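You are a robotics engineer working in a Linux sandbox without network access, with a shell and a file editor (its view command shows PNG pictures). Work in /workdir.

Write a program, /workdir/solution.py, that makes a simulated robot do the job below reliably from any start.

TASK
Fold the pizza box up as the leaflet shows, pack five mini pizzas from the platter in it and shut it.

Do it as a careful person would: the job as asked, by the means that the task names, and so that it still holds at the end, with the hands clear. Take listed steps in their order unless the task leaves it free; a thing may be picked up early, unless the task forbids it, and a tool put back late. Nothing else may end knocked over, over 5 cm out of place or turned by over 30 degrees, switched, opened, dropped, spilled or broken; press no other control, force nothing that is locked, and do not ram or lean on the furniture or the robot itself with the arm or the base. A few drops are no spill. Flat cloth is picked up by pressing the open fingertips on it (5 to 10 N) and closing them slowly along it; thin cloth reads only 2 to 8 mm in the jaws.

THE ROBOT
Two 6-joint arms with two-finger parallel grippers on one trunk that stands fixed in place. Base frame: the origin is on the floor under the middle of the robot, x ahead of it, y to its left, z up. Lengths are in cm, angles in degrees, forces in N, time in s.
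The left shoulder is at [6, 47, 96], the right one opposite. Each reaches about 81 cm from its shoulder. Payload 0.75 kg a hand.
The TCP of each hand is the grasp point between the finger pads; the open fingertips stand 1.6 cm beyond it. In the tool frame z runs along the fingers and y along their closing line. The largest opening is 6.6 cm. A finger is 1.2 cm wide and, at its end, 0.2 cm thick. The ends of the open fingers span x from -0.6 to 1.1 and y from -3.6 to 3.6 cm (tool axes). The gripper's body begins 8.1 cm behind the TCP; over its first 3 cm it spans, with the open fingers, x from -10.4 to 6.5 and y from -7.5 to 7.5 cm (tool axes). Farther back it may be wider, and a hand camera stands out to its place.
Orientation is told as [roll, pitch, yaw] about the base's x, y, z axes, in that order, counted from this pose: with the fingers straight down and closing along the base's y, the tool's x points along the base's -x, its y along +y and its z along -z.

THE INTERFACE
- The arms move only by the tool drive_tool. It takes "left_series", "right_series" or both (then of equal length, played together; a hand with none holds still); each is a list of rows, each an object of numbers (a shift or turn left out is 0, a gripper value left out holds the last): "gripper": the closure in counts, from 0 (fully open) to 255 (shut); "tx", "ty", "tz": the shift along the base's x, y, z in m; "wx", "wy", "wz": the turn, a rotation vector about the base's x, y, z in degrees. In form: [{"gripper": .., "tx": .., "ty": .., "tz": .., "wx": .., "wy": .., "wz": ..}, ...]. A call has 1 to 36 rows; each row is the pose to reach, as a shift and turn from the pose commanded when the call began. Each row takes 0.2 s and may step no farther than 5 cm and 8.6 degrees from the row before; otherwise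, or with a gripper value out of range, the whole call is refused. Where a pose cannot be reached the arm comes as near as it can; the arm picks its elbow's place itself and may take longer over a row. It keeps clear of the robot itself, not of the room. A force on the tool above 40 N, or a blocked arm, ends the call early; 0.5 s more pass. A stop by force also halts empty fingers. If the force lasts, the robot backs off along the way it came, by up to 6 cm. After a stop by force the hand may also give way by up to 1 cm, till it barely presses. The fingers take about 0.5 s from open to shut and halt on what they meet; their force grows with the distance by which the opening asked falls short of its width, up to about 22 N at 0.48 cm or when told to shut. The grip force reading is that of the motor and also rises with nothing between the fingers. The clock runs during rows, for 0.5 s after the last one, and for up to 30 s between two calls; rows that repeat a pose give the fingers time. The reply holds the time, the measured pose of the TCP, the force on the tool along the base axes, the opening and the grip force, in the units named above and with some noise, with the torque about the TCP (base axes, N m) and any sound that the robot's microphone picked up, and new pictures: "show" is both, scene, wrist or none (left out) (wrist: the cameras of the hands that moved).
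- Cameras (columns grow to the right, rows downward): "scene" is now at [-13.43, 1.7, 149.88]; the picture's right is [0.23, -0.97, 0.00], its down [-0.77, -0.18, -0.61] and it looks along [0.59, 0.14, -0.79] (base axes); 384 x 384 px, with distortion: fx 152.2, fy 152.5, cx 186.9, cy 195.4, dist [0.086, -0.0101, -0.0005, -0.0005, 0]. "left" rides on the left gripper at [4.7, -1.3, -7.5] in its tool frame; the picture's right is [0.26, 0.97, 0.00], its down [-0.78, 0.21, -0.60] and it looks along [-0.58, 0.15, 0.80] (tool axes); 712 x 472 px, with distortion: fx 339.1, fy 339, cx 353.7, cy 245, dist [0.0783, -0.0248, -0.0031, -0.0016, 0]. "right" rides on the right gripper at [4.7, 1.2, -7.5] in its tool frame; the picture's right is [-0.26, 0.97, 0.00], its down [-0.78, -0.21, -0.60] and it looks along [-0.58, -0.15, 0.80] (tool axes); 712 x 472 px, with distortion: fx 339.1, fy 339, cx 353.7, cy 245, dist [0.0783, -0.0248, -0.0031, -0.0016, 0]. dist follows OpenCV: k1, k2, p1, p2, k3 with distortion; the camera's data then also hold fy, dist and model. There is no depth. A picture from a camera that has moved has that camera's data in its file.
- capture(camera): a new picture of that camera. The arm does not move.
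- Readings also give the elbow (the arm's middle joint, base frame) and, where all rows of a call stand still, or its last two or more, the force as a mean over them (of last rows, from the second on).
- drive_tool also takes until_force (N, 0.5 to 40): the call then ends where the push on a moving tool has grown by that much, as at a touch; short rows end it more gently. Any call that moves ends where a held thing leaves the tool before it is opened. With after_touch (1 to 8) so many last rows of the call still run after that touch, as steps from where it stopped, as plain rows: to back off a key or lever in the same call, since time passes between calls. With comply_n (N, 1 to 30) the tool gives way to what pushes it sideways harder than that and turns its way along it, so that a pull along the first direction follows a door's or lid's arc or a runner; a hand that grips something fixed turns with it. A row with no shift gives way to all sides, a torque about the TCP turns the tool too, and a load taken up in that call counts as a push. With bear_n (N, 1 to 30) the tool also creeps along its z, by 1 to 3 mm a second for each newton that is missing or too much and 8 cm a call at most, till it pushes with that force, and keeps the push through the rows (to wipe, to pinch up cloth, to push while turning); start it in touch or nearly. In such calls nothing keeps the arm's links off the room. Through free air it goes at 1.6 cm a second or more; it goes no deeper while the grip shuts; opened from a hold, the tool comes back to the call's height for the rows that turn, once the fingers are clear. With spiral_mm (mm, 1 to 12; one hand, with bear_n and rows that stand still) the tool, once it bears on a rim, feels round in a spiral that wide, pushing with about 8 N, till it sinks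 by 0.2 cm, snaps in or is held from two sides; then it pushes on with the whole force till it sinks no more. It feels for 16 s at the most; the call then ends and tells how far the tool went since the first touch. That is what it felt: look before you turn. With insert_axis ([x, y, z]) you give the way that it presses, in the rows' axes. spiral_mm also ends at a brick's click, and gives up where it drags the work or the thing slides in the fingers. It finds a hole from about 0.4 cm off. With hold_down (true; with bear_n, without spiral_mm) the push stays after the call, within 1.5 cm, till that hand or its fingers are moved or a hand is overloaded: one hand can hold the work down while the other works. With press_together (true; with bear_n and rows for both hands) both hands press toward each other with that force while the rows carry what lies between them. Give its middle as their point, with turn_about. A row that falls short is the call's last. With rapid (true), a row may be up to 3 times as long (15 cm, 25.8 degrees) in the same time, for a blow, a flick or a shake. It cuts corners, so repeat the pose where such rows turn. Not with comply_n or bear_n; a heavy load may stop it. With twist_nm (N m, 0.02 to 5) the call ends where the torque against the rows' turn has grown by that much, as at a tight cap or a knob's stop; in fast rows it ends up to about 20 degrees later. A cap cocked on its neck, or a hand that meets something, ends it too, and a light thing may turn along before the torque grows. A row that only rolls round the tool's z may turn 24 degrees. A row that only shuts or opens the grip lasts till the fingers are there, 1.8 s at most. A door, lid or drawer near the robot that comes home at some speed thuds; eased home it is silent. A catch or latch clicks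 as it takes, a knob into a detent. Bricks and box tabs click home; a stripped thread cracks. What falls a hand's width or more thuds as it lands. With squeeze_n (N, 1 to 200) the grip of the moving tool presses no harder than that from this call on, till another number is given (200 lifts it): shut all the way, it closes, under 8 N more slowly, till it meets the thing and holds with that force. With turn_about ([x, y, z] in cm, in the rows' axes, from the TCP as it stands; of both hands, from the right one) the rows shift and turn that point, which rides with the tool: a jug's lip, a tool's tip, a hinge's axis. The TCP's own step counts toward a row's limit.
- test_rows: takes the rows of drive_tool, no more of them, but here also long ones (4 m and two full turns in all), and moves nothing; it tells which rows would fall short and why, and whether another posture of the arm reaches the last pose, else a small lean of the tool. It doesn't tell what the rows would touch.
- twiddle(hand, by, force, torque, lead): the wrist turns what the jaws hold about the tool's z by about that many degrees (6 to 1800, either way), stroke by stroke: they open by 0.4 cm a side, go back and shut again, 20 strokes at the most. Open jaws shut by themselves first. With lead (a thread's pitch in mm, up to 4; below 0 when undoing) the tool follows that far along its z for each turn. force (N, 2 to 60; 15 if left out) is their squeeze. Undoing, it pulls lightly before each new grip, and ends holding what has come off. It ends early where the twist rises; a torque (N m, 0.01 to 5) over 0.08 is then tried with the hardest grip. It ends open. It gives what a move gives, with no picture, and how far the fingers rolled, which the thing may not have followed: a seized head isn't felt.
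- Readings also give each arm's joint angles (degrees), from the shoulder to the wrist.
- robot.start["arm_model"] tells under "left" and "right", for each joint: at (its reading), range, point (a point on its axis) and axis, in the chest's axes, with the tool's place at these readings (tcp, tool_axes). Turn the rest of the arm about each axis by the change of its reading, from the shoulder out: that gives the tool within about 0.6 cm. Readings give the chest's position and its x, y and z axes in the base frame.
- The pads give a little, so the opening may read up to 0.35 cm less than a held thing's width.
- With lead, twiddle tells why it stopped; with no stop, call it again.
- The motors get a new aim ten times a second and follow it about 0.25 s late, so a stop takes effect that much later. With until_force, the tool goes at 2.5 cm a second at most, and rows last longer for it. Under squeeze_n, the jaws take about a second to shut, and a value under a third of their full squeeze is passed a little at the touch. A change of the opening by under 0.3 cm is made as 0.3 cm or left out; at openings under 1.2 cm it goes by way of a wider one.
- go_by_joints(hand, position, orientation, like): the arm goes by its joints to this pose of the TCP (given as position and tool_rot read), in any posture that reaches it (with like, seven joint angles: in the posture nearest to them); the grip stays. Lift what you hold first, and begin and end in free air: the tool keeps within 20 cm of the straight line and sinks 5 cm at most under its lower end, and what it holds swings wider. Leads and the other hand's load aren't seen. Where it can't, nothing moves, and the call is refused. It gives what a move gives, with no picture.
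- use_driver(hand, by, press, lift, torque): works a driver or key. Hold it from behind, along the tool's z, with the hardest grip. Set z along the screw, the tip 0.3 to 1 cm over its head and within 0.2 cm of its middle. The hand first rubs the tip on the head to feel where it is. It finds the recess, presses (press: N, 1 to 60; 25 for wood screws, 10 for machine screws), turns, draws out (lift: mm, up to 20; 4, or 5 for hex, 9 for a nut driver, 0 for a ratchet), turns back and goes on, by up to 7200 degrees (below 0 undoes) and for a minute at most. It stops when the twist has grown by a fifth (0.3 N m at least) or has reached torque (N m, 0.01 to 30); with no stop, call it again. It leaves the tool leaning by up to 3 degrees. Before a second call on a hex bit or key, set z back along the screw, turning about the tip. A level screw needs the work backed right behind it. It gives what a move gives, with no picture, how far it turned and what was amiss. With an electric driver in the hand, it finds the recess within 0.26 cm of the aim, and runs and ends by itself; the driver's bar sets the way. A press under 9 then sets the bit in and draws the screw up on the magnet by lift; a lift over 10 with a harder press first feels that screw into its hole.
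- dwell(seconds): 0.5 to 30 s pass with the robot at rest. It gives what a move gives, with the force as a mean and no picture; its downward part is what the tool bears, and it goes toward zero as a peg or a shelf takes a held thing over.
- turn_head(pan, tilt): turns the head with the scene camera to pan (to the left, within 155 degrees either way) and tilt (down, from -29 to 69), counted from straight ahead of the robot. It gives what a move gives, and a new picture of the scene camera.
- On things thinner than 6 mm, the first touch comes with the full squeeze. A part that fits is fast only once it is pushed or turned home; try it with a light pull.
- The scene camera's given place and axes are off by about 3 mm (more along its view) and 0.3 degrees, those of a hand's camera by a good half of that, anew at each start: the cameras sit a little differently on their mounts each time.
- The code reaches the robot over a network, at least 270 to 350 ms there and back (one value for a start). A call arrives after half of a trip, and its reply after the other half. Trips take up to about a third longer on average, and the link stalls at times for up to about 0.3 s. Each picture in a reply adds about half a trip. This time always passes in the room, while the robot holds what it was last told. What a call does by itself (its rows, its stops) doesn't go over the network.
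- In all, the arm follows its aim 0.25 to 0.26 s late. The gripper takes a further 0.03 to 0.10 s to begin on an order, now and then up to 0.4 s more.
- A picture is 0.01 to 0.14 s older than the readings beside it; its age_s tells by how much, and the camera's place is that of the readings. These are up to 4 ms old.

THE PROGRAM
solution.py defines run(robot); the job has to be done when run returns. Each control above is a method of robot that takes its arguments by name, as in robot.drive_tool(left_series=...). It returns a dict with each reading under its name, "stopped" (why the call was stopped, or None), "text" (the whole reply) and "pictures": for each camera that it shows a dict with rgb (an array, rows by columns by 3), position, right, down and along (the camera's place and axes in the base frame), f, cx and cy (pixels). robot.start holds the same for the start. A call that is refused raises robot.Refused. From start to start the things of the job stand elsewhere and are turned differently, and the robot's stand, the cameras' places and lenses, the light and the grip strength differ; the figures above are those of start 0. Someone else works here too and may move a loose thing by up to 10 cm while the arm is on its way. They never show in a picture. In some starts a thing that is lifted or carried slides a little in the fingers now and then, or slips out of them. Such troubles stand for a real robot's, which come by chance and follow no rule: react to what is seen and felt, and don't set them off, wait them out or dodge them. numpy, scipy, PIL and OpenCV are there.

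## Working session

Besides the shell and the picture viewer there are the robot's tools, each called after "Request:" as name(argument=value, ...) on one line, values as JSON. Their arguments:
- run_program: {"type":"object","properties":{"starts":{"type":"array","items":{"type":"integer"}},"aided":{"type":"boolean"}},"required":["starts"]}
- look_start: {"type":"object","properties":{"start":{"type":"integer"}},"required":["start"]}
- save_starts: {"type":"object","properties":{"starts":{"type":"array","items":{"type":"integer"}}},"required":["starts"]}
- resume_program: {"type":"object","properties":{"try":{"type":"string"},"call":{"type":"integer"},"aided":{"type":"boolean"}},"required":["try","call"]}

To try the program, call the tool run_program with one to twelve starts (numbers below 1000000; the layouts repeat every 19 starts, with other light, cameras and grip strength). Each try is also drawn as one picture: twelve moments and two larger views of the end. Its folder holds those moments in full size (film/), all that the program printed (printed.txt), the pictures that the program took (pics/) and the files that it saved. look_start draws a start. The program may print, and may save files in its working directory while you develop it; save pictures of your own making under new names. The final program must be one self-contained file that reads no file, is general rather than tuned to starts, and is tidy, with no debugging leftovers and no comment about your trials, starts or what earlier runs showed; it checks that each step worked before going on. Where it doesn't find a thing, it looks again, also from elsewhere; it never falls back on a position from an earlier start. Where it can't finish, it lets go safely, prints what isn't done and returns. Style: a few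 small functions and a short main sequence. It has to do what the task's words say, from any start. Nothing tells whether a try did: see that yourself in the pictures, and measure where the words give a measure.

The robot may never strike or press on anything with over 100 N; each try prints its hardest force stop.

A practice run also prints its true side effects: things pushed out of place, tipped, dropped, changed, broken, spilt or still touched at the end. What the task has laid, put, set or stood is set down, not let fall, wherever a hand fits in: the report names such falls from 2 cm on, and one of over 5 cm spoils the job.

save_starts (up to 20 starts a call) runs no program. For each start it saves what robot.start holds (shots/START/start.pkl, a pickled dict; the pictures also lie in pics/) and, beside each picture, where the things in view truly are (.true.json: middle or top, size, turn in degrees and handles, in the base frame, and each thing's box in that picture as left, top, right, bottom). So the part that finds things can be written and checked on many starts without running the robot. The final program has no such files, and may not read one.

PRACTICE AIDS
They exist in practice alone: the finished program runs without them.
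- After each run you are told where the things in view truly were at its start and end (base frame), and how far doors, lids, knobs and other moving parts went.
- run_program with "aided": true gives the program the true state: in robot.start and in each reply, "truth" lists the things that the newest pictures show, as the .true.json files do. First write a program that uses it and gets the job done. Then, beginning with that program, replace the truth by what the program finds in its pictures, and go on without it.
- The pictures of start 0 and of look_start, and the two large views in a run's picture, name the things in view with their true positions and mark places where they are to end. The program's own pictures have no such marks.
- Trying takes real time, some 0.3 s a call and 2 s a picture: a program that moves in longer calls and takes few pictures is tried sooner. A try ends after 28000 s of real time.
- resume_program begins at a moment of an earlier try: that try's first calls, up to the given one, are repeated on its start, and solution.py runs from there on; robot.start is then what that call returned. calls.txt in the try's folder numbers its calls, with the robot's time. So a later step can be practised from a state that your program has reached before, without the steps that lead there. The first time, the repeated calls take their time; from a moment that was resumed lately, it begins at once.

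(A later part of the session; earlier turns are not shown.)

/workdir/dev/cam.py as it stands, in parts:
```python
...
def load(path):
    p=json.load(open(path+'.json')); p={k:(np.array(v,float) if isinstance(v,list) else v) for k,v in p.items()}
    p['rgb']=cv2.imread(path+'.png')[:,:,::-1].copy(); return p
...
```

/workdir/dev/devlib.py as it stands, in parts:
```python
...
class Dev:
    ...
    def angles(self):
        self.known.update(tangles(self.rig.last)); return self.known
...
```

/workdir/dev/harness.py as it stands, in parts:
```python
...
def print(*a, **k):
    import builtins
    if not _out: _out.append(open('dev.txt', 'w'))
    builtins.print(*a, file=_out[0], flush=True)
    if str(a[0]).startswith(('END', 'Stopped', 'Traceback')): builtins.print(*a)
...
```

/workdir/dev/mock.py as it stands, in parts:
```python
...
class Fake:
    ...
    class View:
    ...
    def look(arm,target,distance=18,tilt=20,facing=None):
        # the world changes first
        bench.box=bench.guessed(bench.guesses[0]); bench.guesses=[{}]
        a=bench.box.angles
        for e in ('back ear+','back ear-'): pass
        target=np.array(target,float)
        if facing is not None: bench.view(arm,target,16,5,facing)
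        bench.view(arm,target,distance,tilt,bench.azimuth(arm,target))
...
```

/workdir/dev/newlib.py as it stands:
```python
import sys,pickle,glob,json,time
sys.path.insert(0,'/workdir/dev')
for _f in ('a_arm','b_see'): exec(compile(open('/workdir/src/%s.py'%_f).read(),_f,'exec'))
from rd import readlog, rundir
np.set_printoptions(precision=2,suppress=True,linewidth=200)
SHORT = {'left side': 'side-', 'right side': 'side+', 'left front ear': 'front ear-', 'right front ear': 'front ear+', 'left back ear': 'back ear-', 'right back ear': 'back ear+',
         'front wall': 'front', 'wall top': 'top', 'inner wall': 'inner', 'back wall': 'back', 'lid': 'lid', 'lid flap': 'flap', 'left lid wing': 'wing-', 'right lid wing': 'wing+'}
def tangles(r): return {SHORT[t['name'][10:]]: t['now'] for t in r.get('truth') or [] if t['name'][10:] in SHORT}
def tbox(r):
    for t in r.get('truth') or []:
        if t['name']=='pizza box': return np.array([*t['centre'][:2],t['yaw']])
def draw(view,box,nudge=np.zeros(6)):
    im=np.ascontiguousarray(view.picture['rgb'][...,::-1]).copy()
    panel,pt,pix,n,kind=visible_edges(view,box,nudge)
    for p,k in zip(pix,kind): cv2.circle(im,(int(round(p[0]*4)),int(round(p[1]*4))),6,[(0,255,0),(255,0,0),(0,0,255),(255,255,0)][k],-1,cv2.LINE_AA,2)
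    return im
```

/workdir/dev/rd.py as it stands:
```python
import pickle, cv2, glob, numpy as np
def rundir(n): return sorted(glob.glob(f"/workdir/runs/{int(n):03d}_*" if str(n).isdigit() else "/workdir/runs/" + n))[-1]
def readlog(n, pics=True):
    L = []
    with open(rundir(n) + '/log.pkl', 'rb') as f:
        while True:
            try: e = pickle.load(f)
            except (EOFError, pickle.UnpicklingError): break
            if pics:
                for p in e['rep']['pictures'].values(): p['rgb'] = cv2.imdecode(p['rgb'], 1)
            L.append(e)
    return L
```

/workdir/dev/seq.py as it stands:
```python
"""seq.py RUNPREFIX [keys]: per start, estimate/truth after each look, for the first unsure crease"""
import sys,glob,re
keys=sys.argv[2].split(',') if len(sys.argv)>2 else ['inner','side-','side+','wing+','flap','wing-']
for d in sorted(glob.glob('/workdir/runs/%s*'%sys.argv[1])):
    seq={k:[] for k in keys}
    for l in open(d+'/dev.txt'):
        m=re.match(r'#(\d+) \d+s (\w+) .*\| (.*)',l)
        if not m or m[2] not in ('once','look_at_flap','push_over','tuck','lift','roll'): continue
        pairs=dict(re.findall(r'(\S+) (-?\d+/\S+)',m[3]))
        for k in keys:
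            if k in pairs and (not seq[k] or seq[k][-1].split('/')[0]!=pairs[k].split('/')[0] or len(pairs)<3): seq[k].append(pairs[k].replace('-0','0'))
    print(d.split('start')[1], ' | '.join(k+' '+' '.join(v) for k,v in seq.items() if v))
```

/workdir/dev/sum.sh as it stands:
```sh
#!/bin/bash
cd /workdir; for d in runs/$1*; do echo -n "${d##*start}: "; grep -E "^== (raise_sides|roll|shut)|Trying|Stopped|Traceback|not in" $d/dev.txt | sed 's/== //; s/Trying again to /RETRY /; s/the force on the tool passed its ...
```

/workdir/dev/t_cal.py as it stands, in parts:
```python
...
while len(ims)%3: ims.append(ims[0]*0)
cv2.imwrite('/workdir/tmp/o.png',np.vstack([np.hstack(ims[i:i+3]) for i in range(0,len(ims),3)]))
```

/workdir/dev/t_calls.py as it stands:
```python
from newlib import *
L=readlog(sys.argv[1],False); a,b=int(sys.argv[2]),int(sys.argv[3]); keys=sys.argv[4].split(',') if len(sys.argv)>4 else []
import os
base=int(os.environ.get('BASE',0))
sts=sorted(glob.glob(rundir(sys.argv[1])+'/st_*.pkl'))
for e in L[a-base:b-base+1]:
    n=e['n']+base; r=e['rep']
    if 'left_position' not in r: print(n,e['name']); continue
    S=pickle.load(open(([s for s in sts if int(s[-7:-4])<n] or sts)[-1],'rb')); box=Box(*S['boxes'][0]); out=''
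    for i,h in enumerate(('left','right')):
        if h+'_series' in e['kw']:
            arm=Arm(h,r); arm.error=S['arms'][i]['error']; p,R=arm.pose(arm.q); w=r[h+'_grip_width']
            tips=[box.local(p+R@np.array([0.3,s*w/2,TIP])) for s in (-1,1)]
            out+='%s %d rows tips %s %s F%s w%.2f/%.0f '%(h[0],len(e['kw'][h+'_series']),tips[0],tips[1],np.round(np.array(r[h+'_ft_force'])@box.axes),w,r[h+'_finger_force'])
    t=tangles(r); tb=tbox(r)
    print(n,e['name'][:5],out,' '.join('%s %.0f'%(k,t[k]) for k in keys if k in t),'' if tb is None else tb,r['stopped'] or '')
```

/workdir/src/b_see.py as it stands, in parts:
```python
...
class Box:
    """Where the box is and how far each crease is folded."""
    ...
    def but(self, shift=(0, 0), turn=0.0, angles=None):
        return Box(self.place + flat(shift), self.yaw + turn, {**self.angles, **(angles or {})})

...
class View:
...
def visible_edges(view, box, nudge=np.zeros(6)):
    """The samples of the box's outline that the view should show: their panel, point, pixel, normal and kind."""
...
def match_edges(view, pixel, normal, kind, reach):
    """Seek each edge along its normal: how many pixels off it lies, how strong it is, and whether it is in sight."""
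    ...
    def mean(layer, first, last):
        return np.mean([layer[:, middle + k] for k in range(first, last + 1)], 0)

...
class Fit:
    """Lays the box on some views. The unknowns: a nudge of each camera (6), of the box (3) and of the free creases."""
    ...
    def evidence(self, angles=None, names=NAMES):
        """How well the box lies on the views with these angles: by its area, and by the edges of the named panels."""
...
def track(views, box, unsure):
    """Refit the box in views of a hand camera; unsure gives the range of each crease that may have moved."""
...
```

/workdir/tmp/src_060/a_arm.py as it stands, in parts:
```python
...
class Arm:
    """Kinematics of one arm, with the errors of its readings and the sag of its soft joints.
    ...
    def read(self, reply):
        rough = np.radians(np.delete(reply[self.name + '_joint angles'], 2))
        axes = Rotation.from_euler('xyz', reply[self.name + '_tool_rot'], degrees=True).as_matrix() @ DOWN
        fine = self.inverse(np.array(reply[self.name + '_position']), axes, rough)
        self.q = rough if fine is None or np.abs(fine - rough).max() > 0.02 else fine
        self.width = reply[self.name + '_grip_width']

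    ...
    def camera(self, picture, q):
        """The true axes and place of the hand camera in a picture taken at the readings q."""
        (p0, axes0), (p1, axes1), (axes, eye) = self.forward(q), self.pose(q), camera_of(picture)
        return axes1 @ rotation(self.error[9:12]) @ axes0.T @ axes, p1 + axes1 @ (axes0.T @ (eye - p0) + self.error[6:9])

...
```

```bash
cd /workdir; dev/sum.sh 061; python3 dev/seq.py 061 side+,wing+,flap; grep -c OVERRIDE runs/061*/dev.txt | tr '\n' ' '
```

```text
12: raise_sides#46;roll_front#181;RETRY slide the box into place: the box is not where it was;RETRY slide the box into place: the box is not where it was;Traceback (most recent call last):;
16: raise_sides#65;roll_front#230;RETRY lift the edge of the flap: row 2 (left hand): F> 47 N ;Traceback (most recent call last):;
2: raise_sides#62;roll_front#200;RETRY roll the front wall: the two walls are not together;RETRY roll the front wall: the two walls are not together;RETRY roll the front wall: the two walls are not together;RETRY roll the front wall: the two walls are not together;Stopped: could not roll the front wall. ;
22: raise_sides#45;RETRY lift the edge of the inner: row 16 (right hand): F> 40 N ;roll_front#209;RETRY slide the box into place: the box is not where it was;RETRY slide the box into place: the box is not where it was;RETRY slide the box into place: the box is not where it was;RETRY slide the box into place: the box is not where it was;RETRY slide the box into place: the box is not where it was;RETRY slide the box into place: the box is not where it was;RETRY slide the box into place: the box is not where it was;RETRY slide the box into place: the box is not where it was;RETRY slide the box into place: the box is not where it was;RETRY slide the box into place: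 the box is not where it was;Stopped: could not slide the box into place. ;
24: raise_sides#51;RETRY lift the edge of the side-: row 7 (left hand): F> 44 N ;RETRY lift the edge of the side-: row 8 (left hand): F> 43 N ;roll_front#213;RETRY slide the box into place: the box is not where it was;Traceback (most recent call last):;
25: raise_sides#57;RETRY lift the edge of the inner: out of the right hand's reach;RETRY raise the front wall: the box is not where it was;RETRY raise the front wall: the box is not where it was;roll_front#250;RETRY slide the box into place: the box is not where it was;RETRY slide the box into place: the box is not where it was;RETRY slide the box into place: the box is not where it was;RETRY slide the box into place: the box is not where it was;RETRY slide the box into place: the box is not where it was;RETRY slide the box into place: the box is not where it was;RETRY slide the box into place: the box is not where it was;RETRY slide the box into place: the box is not where it was;RETRY slide the box into place: the box is not where it was;RETRY slide the box into place: the box is not where it was;Stopped: could not slide the box into place. ;
28: raise_sides#62;roll_front#205;Traceback (most recent call last):;
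32: raise_sides#67;roll_front#211;Traceback (most recent call last):;
34: raise_sides#52;roll_front#185;Traceback (most recent call last):;
37: raise_sides#83;roll_front#228;Traceback (most recent call last):;
12 side+ 12/14 27/28 34/36 73/71 71/66 85/89 85/89 | wing+ 17/14 34/35 81/81 97/97 | flap 14/14
16 side+ -1/0 6/7 15/17 29/31 43/43 75/74 87/89 | wing+ 0/0 -1/0 -1/1 13/12 31/33 83/83 97/96
2 side+ 13/14 31/28 45/43 75/72 72/66
22 side+ 12/14 26/28 40/42 76/74 75/68
24 side+ 12/15 24/30 38/42 77/74 76/69 87/89 | wing+ 13/14 33/36 82/83 98/98 | flap 9/13
25 side+ 13/15 29/30 42/43 76/74
28 side+ 13/14 27/28 44/42 74/72 73/67 88/89 | wing+ 8/7 27/28 75/79 93/95 | flap 7/14
32 side+ 10/14 22/27 32/36 40/43 73/69 70/64 86/89 85/89 85/89 | wing+ 13/14 31/34 79/79 95/95 | flap 10/14
34 side+ 11/14 25/26 39/36 71/67 71/65 70/65 69/65 67/62 86/89 | wing+ -1/0 9/10 27/29 70/68 97/95 | flap 12/14
37 side+ 12/14 26/27 43/43 74/73 72/66 85/89 | wing+ 17/15 35/35 83/82 97/97 | flap 14/14
runs/061_start12/dev.txt:0 runs/061_start16/dev.txt:0 runs/061_start2/dev.txt:0 runs/061_start22/dev.txt:0 runs/061_start24/dev.txt:1 runs/061_start25/dev.txt:0 runs/061_start28/dev.txt:1 runs/061_start32/dev.txt:0 runs/061_start34/dev.txt:1 runs/061_start37/dev.txt:0 
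```

```bash
cd /workdir
for s in 22 25; do echo "-- $s"; grep -E "^#" runs/061_start$s/dev.txt | awk -F'#' '{split($2,a," "); if (a[1]>125 && a[1]<262) print}' | cut -c1-190 | head -16; done
```

```text
-- 22
#129 369s look_at_flap (43.7 6.1 1) err -0.16 0.21 -0.5 [186 0.67] | side+ 12/14
#142 404s look_at_flap (43.5 6.2 1) err -0.21 0.20 -0.2 [195 0.87] | side+ 26/28
#155 439s look_at_flap (43.4 6.2 1) err -0.27 0.29 -0.3 [186 0.79] | side+ 40/42
#168 477s look_at_flap (42.9 6.0 1) err -0.16 0.24 0.2 [96 0.36] | side+ 76/74
#176 501s tuck (43.0 5.9 1) err -0.12 0.14 0.2 [64 0.79] | be+ 93/92
#184 522s tuck (42.9 5.9 1) err -0.16 0.07 0.0 [79 0.34][185 0.40] | be- 91/91
#197 560s tuck (42.8 5.9 1) err -0.26 0.10 -0.0 [106 0.31][224 0.51] | fe- 74/73
#203 577s tuck (42.8 5.9 1) err -0.25 0.11 -0.1 [52 0.54] | fe+ 70/73
#209 598s push_over (42.6 5.9 1) err -0.50 0.09 -0.3 [62 0.42] | front 46/49 top 8/1 side- 70/66 side+ 75/68
#223 632s slide (40.6 0.0 1) err -1.70 -0.50 -0.3 [49 0.14][136 0.11][172 0.14] | side- 70/66 side+ 75/68
#227 632s search (43.0 0.0 1) err 0.70 -0.50 -0.3  | top 8/1
#233 654s recover (43.0 0.0 1) err 0.70 -0.50 -0.3 [63 0.10][149 0.12][191 0.15] | side- 70/66 side+ 75/68
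#237 654s search (43.0 0.0 1) err 0.70 -0.50 -0.3  | top 8/1
#243 675s recover (43.0 0.0 1) err 0.70 -0.50 -0.3 [69 0.10][147 0.12][191 0.16] | side- 70/66 side+ 75/68
#248 675s search (43.0 0.0 1) err 0.70 -0.50 -0.3  | top 8/1
#254 698s recover (43.0 0.0 1) err 0.70 -0.50 -0.3 [66 0.11][144 0.12][186 0.16] | side- 70/66 side+ 75/68
-- 25
#128 356s look_at_flap (43.9 8.8 4) err 0.00 -0.17 -0.1 [96 0.75] | side- 63/68
#135 377s look_at_flap (44.4 8.7 4) err 0.01 -0.20 -0.0 [115 0.79] | side- 76/75
#148 413s look_at_flap (43.7 9.1 4) err 0.13 0.19 -0.1 [158 0.57] | side+ 13/15
#161 447s look_at_flap (43.7 9.0 4) err 0.07 0.09 -0.2 [156 0.71] | side+ 29/30
#174 481s look_at_flap (43.4 9.0 4) err 0.04 0.12 -0.3 [150 0.68] | side+ 42/43
#187 517s look_at_flap (43.2 8.9 4) err 0.07 0.24 -0.2 [92 0.55] | side+ 76/74
#195 541s tuck (43.2 8.8 4) err 0.09 0.06 -0.3 [63 0.66] | be+ 90/90
#201 557s tuck (43.2 8.6 4) err 0.07 -0.07 -0.3 [83 0.37] | be- 91/91
#214 595s tuck (43.2 8.8 3) err 0.12 0.12 -0.5 [85 0.13][199 0.36] | fe- 73/72
#220 613s tuck (43.3 8.8 3) err 0.21 0.15 -0.6 [57 0.56] | fe+ 70/72
#230 641s push_over (43.3 8.8 3) err 0.11 0.15 -0.6 [74 0.21][130 0.20][240 0.33] | front 0/49 top 1/? side- 75/68 side+ 76/68
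#235 641s search (43.0 8.5 3) err -0.20 -0.20 -0.6  | front 0/? top 1/? side- 75/68
#241 669s recover (43.0 8.5 3) err -0.20 -0.20 -0.6 [70 0.27][171 0.31][228 0.31] | front 0/? top 1/? side- 75/68 side+ 76/68
#245 669s search (43.0 8.5 3) err -0.20 -0.20 -0.6  | front 0/? top 1/? side- 75/68
#249 686s recover (43.5 8.6 4) err 0.27 -0.08 -0.1 [47 0.25][175 0.36] | front 41/? top 7/? side- 75/68 side+ 75/68
#261 714s slide (41.0 0.0 4) err -0.96 -1.18 1.9 [43 0.14][140 0.20][186 0.25] | side- 75/68 side+ 75/68
```

```bash
cd /workdir; grep -E "^#|Trying|  #" runs/061_start2/dev.txt | awk -F'#' '{split($2,a," "); if (a[1]>150 || $0 ~ /Trying/) print}' | cut -c1-220 | head -22; cd dev; BASE=0 python3 t_calls.py 061_start2 206 220 "front,top,inner,side-,side+,front ear-,front ear+" | cut -c1-230
```

```text
#157 439s look_at_flap (42.4 5.2 3) err 0.85 -0.24 -0.1 [112 0.42] | be- 0/-5 side+ 75/72
#165 464s tuck (42.3 5.0 3) err 0.78 -0.36 -0.4 [65 0.72] | fe- 0/-5 be+ 95/93
#171 480s tuck (42.2 5.0 3) err 0.67 -0.42 -0.5 [73 0.39] | fe- 0/-5 be- 92/91
#184 517s tuck (42.1 5.3 2) err 0.63 -0.41 0.1 [93 0.23][228 0.62] | fe- 71/71
#190 534s tuck (42.3 5.4 2) err 0.77 -0.35 0.0 [56 0.70] | fe+ 70/73
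#200 563s push_over (42.5 5.4 2) err 1.01 -0.31 0.1 [77 0.19][139 0.23][245 0.36] | front 45/49 top 11/? side- 76/70 side+ 72/66
#212 595s slide (41.4 0.7 1) err 0.58 -0.39 0.3 [70 0.23][169 0.37] | top 11/5 side- 76/70
Trying again to roll the front wall: the two walls are not together
#228 595s search (41.5 0.0 1) err 0.30 -0.60 -0.7  | front 45/49 top 11/54 inner 7/48 fe- 71/77
#230 658s recover (41.6 0.2 1) err 0.35 -0.38 -0.9 [72 0.45] | front 54/? top 56/? inner 40/48 side- 79/78 fe- 84/77 side+ 73/75 fe+ 86/?
Trying again to roll the front wall: the two walls are not together
#247 658s search (41.5 2.0 4) err 0.40 -0.40 0.1  | front 54/? top 56/55 inner 40/40 side- 79/? fe- 84/77 side+ 73/? fe+ 86/?
#249 725s recover (41.5 2.0 3) err 0.43 -0.43 -1.0 [82 0.37] | front 48/? top 56/? inner 70/40 side- 80/78 fe- 74/77 side+ 71/73 fe+ 70/?
Trying again to roll the front wall: the two walls are not together
#266 725s search (42.0 4.5 9) err 0.20 -0.80 -1.0  | front 48/? top 56/? inner 70/? side- 80/? fe- 74/71 side+ 71/? fe+ 70/?
#268 792s recover (42.4 4.8 10) err 0.56 -0.46 -0.2 [104 0.70] | front 34/? top 56/? inner 42/? side- 78/78 fe- 72/71 side+ 71/71 fe+ 72/?
#275 810s slide (42.7 1.0 10) err 0.55 -0.33 -0.5 [95 0.68] | inner 42/49
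Trying again to roll the front wall: the two walls are not together
206 drive l 12 rows tips [-2.54 -1.39  0.37] [2.7  2.58 0.38] F[ 2. -2. 14.] w6.57/0  front 49 top 5 side- 70 side+ 66 front ear- 71 front ear+ 72 [41.5  5.7  2. ] 
207 drive l 8 rows tips [-4.11 -6.89  0.31] [ 1.12 -2.87  0.34] F[ 0. 13. 14.] w6.60/0  front 47 top 5 side- 70 side+ 66 front ear- 70 front ear+ 72 [40.8  1.1  1. ] 
208 drive l 8 rows tips [-4.33 -7.47  8.56] [ 0.9  -3.45  8.6 ] F[-0. -0. -4.] w6.60/0  front 47 top 5 inner 7 side- 70 side+ 66 front ear- 70 front ear+ 72 [40.8  1.1  1. ] 
209 drive l 6 rows tips [-9.84  1.24 18.4 ] [-4.43  5.02 18.39] F[ 5. -6.  0.] w6.60/0  front 47 side- 70 side+ 66 front ear- 70 [40.8  1.1  1. ] 
210 drive l 1 rows tips [-9.91  1.29 18.42] [-4.5   5.07 18.41] F[ 5. -7. -1.] w6.60/0  front 47 side- 70 side+ 66 front ear- 70 [40.8  1.1  1. ] 
211 drive l 4 rows tips [-13.08  -0.68  24.17] [-9.28  4.71 24.16] F[ 1. -1. -3.] w6.60/0  top 5 inner 7 side- 70 front ear- 70 [40.8  1.1  1. ] 
212 drive l 1 rows tips [-13.06  -0.67  24.23] [-9.26  4.72 24.22] F[ 1. -0. -4.] w6.60/0  top 5 inner 7 side- 70 front ear- 70 [40.8  1.1  1. ] 
213 drive l 10 rows tips [8.15 4.42 8.01] [13.16  4.44  7.83] F[-9.  8.  0.] w5.02/0  front 47 top 5 side+ 66 front ear+ 72 [40.8  1.1  1. ] 
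214 drive l 20 rows tips [9.55 4.15 1.42] [9.75 4.15 1.43] F[10. -8. -0.] w0.20/21  front 45 top 5 side- 70 side+ 92 front ear+ 88 [40.9  1.   2. ] 
215 drive r 11 rows tips [  4.97 -21.81   8.66] [  4.97 -21.11   9.01] F[-6. -2.  1.] w0.79/0  front 45 top 5 inner 7 side+ 92 front ear+ 88 [40.8  1.   2. ] 
216 drive r 20 rows tips [  4.87 -13.56   7.24] [ 4.86 -9.67  9.22] F[-8. -5.  1.] w4.36/0  front 88 top 7 inner 8 side+ 92 front ear- 89 front ear+ 90 [40.8  1.   2. ] 
217 drive r 10 rows tips [  4.87 -10.3    3.74] [ 4.8  -5.95  5.95] F[-8. -8.  6.] w4.88/0  front 91 top 61 inner 19 side+ 92 front ear- 111 front ear+ 90 [40.9  1.2  2. ] 
218 drive l 9 rows tips [8.22 3.86 8.84] [13.17  3.88  8.74] F[ 8. -6. -3.] w4.95/0  front 91 top 62 inner 19 side- 81 side+ 92 front ear- 112 front ear+ 90 [40.9  1.2  2. ] 
219 drive l 9 rows tips [-12.94   3.95   7.94] [-8.    3.96  8.1 ] F[ 4. -7. -3.] w4.95/0  front 91 top 63 inner 19 side- 82 side+ 91 front ear- 112 front ear+ 90 [40.9  1.2  2. ] 
220 drive l 20 rows tips [-9.72  4.12  1.17] [-9.52  4.12  1.17] F[-4.  5.  6.] w0.20/21  front 90 top 64 inner 18 side- 92 side+ 88 front ear- 90 front ear+ 90 [40.9  1.2  2. ] 
```

```bash
cd /workdir/dev; K="front,top,inner,side-,side+,front ear-,front ear+"; BASE=0 python3 t_calls.py 061_start2 221 224 "$K" | cut -c1-230; BASE=0 python3 t_calls.py 061_start2 233 242 "$K" | grep "drive r"| cut -c1-230; echo; grep -h "roll_front at" ../runs/061_start{28,34}/dev.txt;  BASE=0 python3 t_calls.py 061_start34 192 204 "$K" | grep "drive r"| cut -c1-230; grep -A3 calibrated ../runs/061_start2/dev.txt
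```

```text
221 drive r 22 rows tips [  5.56 -10.56   2.01] [ 5.59 -7.13  2.95] F[-6. -3.  6.] w3.56/1  front 88 top 97 inner 43 side- 92 side+ 90 front ear- 90 front ear+ 90 [40.9  1.3  3. ] 
222 drive r 31 rows tips [  4.65 -10.24   2.25] [ 4.64 -8.56  2.26] F[ 9. 12. -6.] w1.68/13  front 89 top 82 inner 84 side- 92 side+ 89 front ear- 90 front ear+ 90 [40.8  1.   2. ] 
223 drive r 3 rows tips [  4.65 -10.23   2.27] [ 4.64 -8.58  2.28] F[10. 10. -5.] w1.65/13  front 89 top 82 inner 84 side- 92 side+ 89 front ear- 90 front ear+ 90 [40.8  1.   2. ] 
224 drive l 12 rows tips [-10.35   4.    13.32] [-8.83  3.99 13.25] F[ 2. -0. -5.] w1.52/0  front 89 top 80 inner 87 side- 91 side+ 88 front ear- 90 front ear+ 90 [41.   0.8  2. ] 
234 drive r 11 rows tips [  4.92 -13.63  11.27] [  4.91 -10.45  12.87] F[-7. -4.  0.] w3.56/0  front 48 top 54 inner 48 side+ 91 front ear- 76 front ear+ 88 [41.   0.6  2. ] 
235 drive r 14 rows tips [  6.19 -11.38   4.29] [ 6.3  -7.19  6.46] F[-13. -15.  20.] w4.72/0  front 60 top 54 inner 47 side+ 92 front ear- 88 front ear+ 89 [42.   1.6  2. ] 
236 drive r 1 rows tips [  6.22 -11.38   4.27] [ 6.34 -7.19  6.45] F[ -6. -11.  25.] w4.72/0  front 59 top 54 inner 47 side+ 92 front ear- 88 front ear+ 89 [42.   1.7  2. ] 
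240 drive r 23 rows tips [ 5.89 -9.98  3.76] [ 5.86 -6.43  4.81] F[-10.  -7.  21.] w3.70/2  front 72 top 58 inner 63 side- 92 side+ 92 front ear- 89 front ear+ 99 [41.3  2.2  4. ] 
241 drive r 31 rows tips [ 6.09 -9.54  5.15] [ 6.09 -9.54  5.15] F[ 6.  3. 14.] w0.00/15  front 64 top 77 inner 37 side- 92 side+ 89 front ear- 89 front ear+ 88 [41.3  2.2  4. ] 
242 drive r 3 rows tips [ 6.09 -9.57  5.14] [ 6.09 -9.57  5.14] F[ 5.  3. 13.] w0.00/15  front 64 top 77 inner 37 side- 92 side+ 89 front ear- 89 front ear+ 88 [41.3  2.2  4. ] 

== roll_front at #205
== roll_front at #185
202 drive r 11 rows tips [  4.81 -21.72   8.73] [  4.81 -21.29   8.94] F[-5. -3.  1.] w0.48/0  front 45 top 1 inner 8 side+ 91 front ear+ 88 [41.2  0.7  0. ] 
203 drive r 20 rows tips [  4.84 -13.78   7.15] [ 4.84 -9.9   9.12] F[-8. -5.  0.] w4.35/0  front 89 top 3 inner 10 side+ 91 front ear- 90 front ear+ 90 [41.1  0.7  0. ] 
204 drive r 10 rows tips [  4.85 -10.41   3.9 ] [ 4.77 -6.    6.16] F[-9. -7.  9.] w4.96/1  front 91 top 55 inner 22 side+ 91 front ear- 119 front ear+ 90 [41.3  1.1  0. ] 
#39 0s calibrated z 74.17 (37.0 11.2 -24) err 0.72 -0.39 -0.6  | 
    left [-0.02  0.24 -0.96  1.06 -0.93 -0.87] [-0.04  0.03  0.02] [ 0.09 -0.04  0.    0.03 -0.17] [1.   1.03 1.08 1.08]
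    right [-0.18 -0.18 -0.24 -0.12 -0.22  0.62] [ 0.16  0.05 -0.26] [-0.04 -0.11  0.   -0.    0.06] [1.   1.04 0.91 0.95]
#44 123s swing (33.6 12.2 -8) err 0.68 -0.46 -0.7 [97 0.68] | 
```

```bash
cd /workdir/dev; cat > t_pinch.py <<'EOF'
from newlib import *
for d in sorted(glob.glob('/workdir/runs/06[01]*')+glob.glob('/workdir/runs/059*')):
    L=readlog(d.split('/')[-1],False); out=''; g=0
    for i,e in enumerate(L):
        r=e['rep']; kw=e['kw']
        if 'left_series' in kw and len(kw['left_series'])==20 and r.get('left_grip_width',9)<0.4: g=r['left_finger_force']
        if kw.get('squeeze_n')==12 and 'right_series' in kw and not out:
            p=L[i-1]['rep']; t=tangles(p); t0=tangles(L[i-2]['rep'])
            out='grip %.0f before top %.0f inner %.0f w %.2f | after w %.2f/%.0f top %.0f inner %.0f F %s'%(g,t0.get('top',-1),t0.get('inner',-1),L[i-2]['rep']['right_grip_width'],p['right_grip_width'],p['right_finger_force'],t.get('top',-1),t.get('inner',-1),np.round(p['right_ft_force']))
    if out: print(d[-11:],out)
EOF
python3 t_pinch.py
```

```text
059_start13 grip 27 before top 83 inner 51 w 3.64 | after w 0.83/27 top 67 inner 113 F [10. 12. -7.]
059_start14 grip 29 before top 97 inner 38 w 3.72 | after w 0.82/29 top 66 inner 114 F [11. 10. -6.]
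/059_start2 grip 21 before top 87 inner 49 w 3.70 | after w 0.82/21 top 69 inner 111 F [12. 10. -6.]
/059_start4 grip 27 before top 92 inner 48 w 3.00 | after w 0.84/26 top 69 inner 111 F [11. 11. -7.]
/059_start8 grip 22 before top 82 inner 52 w 3.58 | after w 0.83/22 top 68 inner 112 F [11. 11. -6.]
060_start20 grip 22 before top 98 inner 33 w 3.58 | after w 0.84/16 top 69 inner 111 F [10.  9. -5.]
060_start22 grip 24 before top 84 inner 49 w 3.45 | after w 0.84/24 top 70 inner 110 F [10. 10. -7.]
060_start24 grip 28 before top 95 inner 43 w 3.60 | after w 0.81/29 top 64 inner 115 F [11.  9. -5.]
060_start25 grip 33 before top 82 inner 55 w 3.60 | after w 0.80/33 top 65 inner 115 F [ 8.  8. -7.]
060_start28 grip 24 before top 94 inner 47 w 2.87 | after w 0.82/23 top 70 inner 110 F [ 7.  5. -7.]
060_start29 grip 33 before top 94 inner 43 w 3.56 | after w 0.80/33 top 63 inner 117 F [10. 11. -7.]
060_start30 grip 26 before top 95 inner 40 w 3.42 | after w 0.83/26 top 67 inner 113 F [ 9. 11. -7.]
060_start32 grip 22 before top 2 inner 7 w 3.50 | after w 0.00/15 top 1 inner 7 F [11.  8. -2.]
060_start37 grip 26 before top 85 inner 47 w 3.43 | after w 0.82/26 top 68 inner 112 F [11. 11. -6.]
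061_start12 grip 23 before top 97 inner 37 w 3.59 | after w 0.82/23 top 67 inner 113 F [11. 10. -7.]
061_start16 grip 33 before top 97 inner 37 w 3.53 | after w 0.80/33 top 68 inner 112 F [10. 10. -6.]
/061_start2 grip 21 before top 97 inner 43 w 3.56 | after w 1.68/13 top 82 inner 84 F [ 9. 12. -6.]
061_start24 grip 29 before top 96 inner 42 w 3.58 | after w 0.83/29 top 67 inner 113 F [10.  7. -8.]
061_start28 grip 24 before top 95 inner 41 w 3.42 | after w 0.82/23 top 70 inner 110 F [11. 10. -7.]
061_start32 grip 21 before top 97 inner 37 w 3.75 | after w 0.85/19 top 70 inner 110 F [ 7.  7. -7.]
061_start34 grip 21 before top 84 inner 49 w 3.67 | after w 0.85/22 top 68 inner 112 F [12. 11. -6.]
061_start37 grip 26 before top 85 inner 47 w 3.57 | after w 0.85/17 top 70 inner 110 F [11. 10. -8.]
```

```bash
cd /workdir/dev; cat > mk_bench.py <<'EOF'
"""mk_bench.py RUN...: gather looks (all their views) into tmp/seq_RUN.pkl"""
from newlib import *
for pat in sys.argv[1:]:
  for d in sorted(glob.glob('/workdir/runs/%s*'%pat)):
    run=d.split('/')[-1]; L=readlog(run); sts=sorted(int(s[-7:-4]) for s in glob.glob(d+'/st_*.pkl')); out=[]; known={}; cur=None
    for e in L:
        known.update(tangles(e['rep']))
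        if 'look' in e['note']:
            end=min([s for s in sts if s>=e['n']]+[9999]); S=e['note']['look']
            cur=dict(run=run,n=end,arm=e['note']['args'][0],box=S['boxes'][0],guesses=S['guesses'],views=[],step=S['step'])
            if end<9999: cur['after']=pickle.load(open(d+'/st_%03d.pkl'%end,'rb'))['boxes'][0]; out.append(cur)
        if cur and e['n']<=cur['n'] and cur['arm'] in e['rep']['pictures']:
            h=cur['arm']; pic=e['rep']['pictures'][h]; arm=Arm(h,e['rep']); arm.error=S['arms'][h=='right']['error']
            cur['views'].append(({**pic,'rgb':cv2.imencode('.jpg',pic['rgb'],[1,97,7,0x111111])[1]},*arm.camera(pic,arm.q))); cur['ta']=dict(known); cur['seen']=set(cur.get('seen',()))|set(tangles(e['rep'])); cur['tb']=tbox(e['rep'])
    out=[o for o in out if o['views']]
    pickle.dump(out,open('/workdir/tmp/seq_%s.pkl'%run,'wb')); print(run,len(out),end='; ')
EOF
cat > t_scan.py <<'EOF'
"""t_scan.py PAT: sequential replay of logged looks with the present track()"""
from newlib import *
from multiprocessing import Pool
import os; cv2.setNumThreads(1)
if os.environ.get('X'): exec(open(os.environ['X']).read())
def mkview(v): return View({**v[0],'rgb':cv2.imdecode(v[0]['rgb'],1)},v[1],v[2])
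def solve(views,box,guesses):
    return max((track(views,box.but(angles={k:g[k][0] for k in g}),{k:g[k][1:] for k in g}) for g in guesses),key=Fit.evidence if len(guesses)>1 else id)
def one(f):
    out=[]; mine=None; prev=None
    for o in pickle.load(open(f,'rb')):
        box=Box(*o['box'])
        if mine is not None:
            box=box.but(angles={k:v for k,v in mine.angles.items() if abs(prev[2][k]-box.angles[k])<0.01})
        guesses=[{k:((2,0,14) if k=='top' and v==(8,0,20) else v) for k,v in g.items()} for g in o['guesses']]
        views=[mkview(v) for v in o['views']]; t=time.time()
        far=any(k in g and len(g)==1 for g in guesses for k in('side+','wing+','flap')) and o['run']>='061'
        for k in range(1+far,len(views)+1):
            fit=solve(views[:k],box,guesses)
            if fit.good: break
        errs={n:(fit.box.angles[n],v) for n,v in o['ta'].items() if n in o['seen']}
        out.append((o['run'],o['n'],fit.good,errs,time.time()-t,k-far,fit.agreement,{n for g in guesses for n in g}))
        mine=fit.box if fit.good else box.but(angles={n:o['ta'].get(n,0) for g in guesses for n in g}); prev=o['after']
        mine=mine.but(angles={n:v for n,(e,v) in errs.items() if abs(e-v)>15})
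    return out
if __name__=='__main__':
    R=sum(Pool(2).map(one,sorted(sum((glob.glob('/workdir/tmp/seq_%s*'%p) for p in sys.argv[1:]),[])),1),[])
    pickle.dump(R,open('/workdir/tmp/scan.pkl','wb'))
    e=np.array([a-b for r in R if r[2] for k,(a,b) in r[3].items() if k in r[7]]); e2=np.array([a-b for r in R if r[2] for k,(a,b) in r[3].items() if k not in r[7] and abs(b)>7])
    print(len(R),'looks, good',sum(r[2] for r in R),'first',sum(r[2] and r[5]==1 for r in R),'time %.2f'%np.mean([r[4] for r in R]),'unsure errs>3,6,12:',[int((abs(e)>k).sum()) for k in (3,6,12)],'of',len(e),'others',[int((abs(e2)>k).sum()) for k in (3,6,12)],'of',len(e2))
    print('BAD',' '.join('%s#%d(%.2f)'%(r[0][1:3]+'_'+r[0][9:],r[1],r[6]) for r in R if not r[2])[:600])
    print('; '.join('%s#%d %s'%(r[0][1:3]+'_'+r[0][9:],r[1],' '.join('%s %.0f/%.0f'%(k,a,b) for k,(a,b) in r[3].items() if abs(a-b)>6 and k in r[7])) for r in R if r[2] and any(abs(a-b)>6 and k in r[7] for k,(a,b) in r[3].items()))[:1200])
EOF
python3 mk_bench.py 061; echo; time python3 t_scan.py 061
```

```text
061_start12 24; 061_start16 31; 061_start2 24; 061_start22 29; 061_start24 28; 061_start25 35; 061_start28 27; 061_start32 26; 061_start34 24; 061_start37 30; 
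278 looks, good 254 first 232 time 0.44 unsure errs>3,6,12: [55, 20, 1] of 268 others [96, 39, 0] of 489
BAD 61_12#150(0.35) 61_12#181(0.32) 61_12#195(0.13) 61_12#205(0.16) 61_12#215(0.17) 61_2#171(0.31) 61_2#200(0.21) 61_2#212(0.30) 61_22#223(0.26) 61_22#233(0.16) 61_22#243(0.15) 61_22#254(0.16) 61_22#264(0.16) 61_22#274(0.17) 61_22#285(0.17) 61_22#295(0.15) 61_22#305(0.16) 61_22#316(0.15) 61_24#213(0.27) 61_24#227(0.25) 61_24#244(0.01) 61_28#205(0.19) 61_32#211(0.33) 61_32#223(0.35)
61_12#235 top 80/87 inner 99/92; 61_16#259 top 80/89 inner 99/90; 61_2#230 inner 40/48; 61_2#249 inner 48/40; 61_24#122 side- 61/70; 61_24#263 top 80/88 inner 99/91; 61_28#236 top 80/89 inner 99/90; 61_28#302 flap 7/14; 61_32#243 top 80/90 inner 99/89; 61_34#88 side- 61/71; 61_34#219 top 80/90 inner 99/89; 61_37#210 front ear- 96/74; 61_37#260 top 80/88 inner 99/91
real	1m4.998s
user	2m5.852s
sys	0m0.252s
```

```bash
cd /workdir/dev; cat > ../tmp/tv.py <<'EOF'
CAM=eval(os.environ.get('CAM','(0.1,0.05)')); SIG=float(os.environ.get('SIG',4)); PRE=int(os.environ.get('PRE',1))
def track(views, box, unsure):
    loose = {name: SIG for name, angle in box.angles.items() if abs(angle) > 3 and name not in unsure}
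    fits = [Fit(views, box, CAM, (1.5, 5), loose if PRE else {}, reaches, unsure) for reaches in ((12, 8, 6, 4), (40, 24, 12, 8, 6, 4))]
    fit, angles = max(fits, key=lambda f: f.count), {}
    for name, (low, high) in unsure.items():
        angles[name] = max(np.arange(low, high + 0.1, 2.0),
                           key=lambda a: fit.evidence({**angles, name: a}, [name]) - ((a - box.angles[name]) / (high - low) * 4) ** 2)
    return Fit(views, fit.box.but(angles=angles), CAM, (0.5, 2), {**loose, **dict.fromkeys(unsure, 5.0)}, (8, 6, 4, 4))
EOF
for v in "4 (0.1,0.05)" "4 (0.3,0.15)" "7 (0.3,0.15)" "4 (0.6,0.3)"; do set -- $v; echo "== $v"; SIG=$1 CAM=$2 X=../tmp/tv.py python3 t_scan.py 061 | cut -c1-420; done
```

```text
== 4 (0.1,0.05)
278 looks, good 270 first 252 time 0.45 unsure errs>3,6,12: [51, 19, 2] of 267 others [77, 21, 0] of 606
BAD 61_12#235(0.29) 61_2#171(0.33) 61_22#168(0.35) 61_24#176(0.34) 61_24#244(0.27) 61_32#184(0.23) 61_32#195(0.30) 61_34#175(0.25)
61_16#259 top 80/89 inner 99/90; 61_2#230 inner 40/48; 61_2#249 inner 60/40; 61_24#101 side- 7/13; 61_24#122 side- 61/70; 61_24#263 top 80/88 inner 99/91; 61_24#335 flap 7/13; 61_28#236 top 80/89 inner 99/90; 61_32#243 top 80/90 inner 99/89; 61_34#88 side- 61/71; 61_34#219 top 80/90 inner 99/89; 61_37#210 front ear- 96/74; 61_37#260 top 80/88 inner 99/91
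== 4 (0.3,0.15)
278 looks, good 275 first 262 time 0.42 unsure errs>3,6,12: [47, 21, 1] of 277 others [82, 21, 0] of 621
BAD 61_2#171(0.35) 61_24#176(0.33) 61_34#175(0.25)
61_12#235 top 80/87 inner 99/92; 61_16#259 top 80/89 inner 99/90; 61_16#312 wing+ 3/12; 61_2#230 inner 40/48; 61_2#249 inner 48/40 front ear- 70/77; 61_24#122 side- 61/70; 61_24#263 top 80/88 inner 99/91; 61_28#236 top 80/89 inner 99/90; 61_32#243 top 80/90 inner 99/89; 61_34#88 side- 63/71; 61_34#219 top 80/90 inner 99/89; 61_37#210 front ear- 94/74; 61_37#260 top 80/88 inner 99/91
== 7 (0.3,0.15)
278 looks, good 276 first 265 time 0.42 unsure errs>3,6,12: [46, 18, 0] of 278 others [151, 18, 4] of 624
BAD 61_24#176(0.32) 61_34#175(0.30)
61_12#235 top 80/87 inner 99/92; 61_16#259 top 80/89 inner 99/90; 61_2#230 inner 40/48; 61_2#249 inner 48/40; 61_24#122 side- 61/70; 61_24#263 top 80/88 inner 99/91; 61_28#236 top 80/89 inner 99/90; 61_32#243 top 80/90 inner 99/89; 61_34#88 side- 63/71; 61_34#219 top 80/90 inner 99/89; 61_37#260 top 80/88 inner 99/91
== 4 (0.6,0.3)
278 looks, good 273 first 264 time 0.42 unsure errs>3,6,12: [32, 16, 1] of 275 others [65, 11, 2] of 620
BAD 61_2#171(0.29) 61_22#168(0.35) 61_24#176(0.34) 61_25#201(0.33) 61_28#164(0.31)
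61_12#235 top 80/87 inner 99/92; 61_16#259 top 80/89 inner 99/90; 61_2#230 inner 40/48; 61_2#249 inner 54/40; 61_24#263 top 80/88 inner 99/91; 61_28#236 top 80/89 inner 99/90; 61_32#243 top 80/90 inner 99/89; 61_34#219 top 80/90 inner 99/89; 61_37#260 top 80/88 inner 99/91
```

```bash
cd /workdir/dev; cat > t_look.py <<'EOF'
"""t_look.py RUN:call ...: redo logged looks and draw all their views"""
from t_scan import *
ims=[]
for arg in sys.argv[1:]:
    run,n=arg.split(':'); o=[o for o in pickle.load(open('/workdir/tmp/seq_%s.pkl'%run,'rb')) if o['n']==int(n)][0]
    un={k for g in o['guesses'] for k in g}
    box=Box(*o['box']).but(angles={k:v for k,v in o['ta'].items() if k not in un}); views=[mkview(v) for v in o['views']]
    f=solve(views,box,o['guesses']); print(arg,f.count,round(f.agreement,2),' '.join('%s %.0f/%.0f'%(k,f.box.angles[k],v) for k,v in o['ta'].items() if abs(f.box.angles[k]-v)>3))
    for view,nudge in zip(views,f.nudges):
        im=np.ascontiguousarray(view.picture['rgb'][...,::-1]).copy()
        panel,pt,pix,nn,kind=visible_edges(view,f.box,nudge); off,st,ins=match_edges(view,pix,nn,kind,4)
        for p,k,a,b,c in zip(pix,kind,off,st,ins):
            if k==0 and c: cv2.circle(im,(int(round(p[0]*4)),int(round(p[1]*4))),9,(0,255,0) if b>1 and abs(a)<2.2 else (0,0,255),-1,cv2.LINE_AA,2)
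        im=cv2.resize(im,None,fx=0.6,fy=0.6,interpolation=cv2.INTER_AREA); cv2.putText(im,arg[9:],(4,16),0,0.6,(0,255,255),2); ims.append(im)
while len(ims)%3: ims.append(ims[0]*0)
cv2.imwrite('/workdir/tmp/o.png',np.vstack([np.hstack(ims[i:i+3]) for i in range(0,len(ims),3)]))
EOF
SIG=5 CAM="(0.4,0.2)" X=../tmp/tv.py python3 t_look.py 061_start24:176 061_start34:175 061_start24:122 061_start2:171 061_start37:210 061_start32:184
```

```text
061_start24:176 123 0.37 
061_start34:175 51 0.37 front ear+ 68/74
061_start24:122 95 0.68 
061_start2:171 77 0.52 
061_start37:210 249 0.51 front ear- 94/74
061_start32:184 95 0.66 
```

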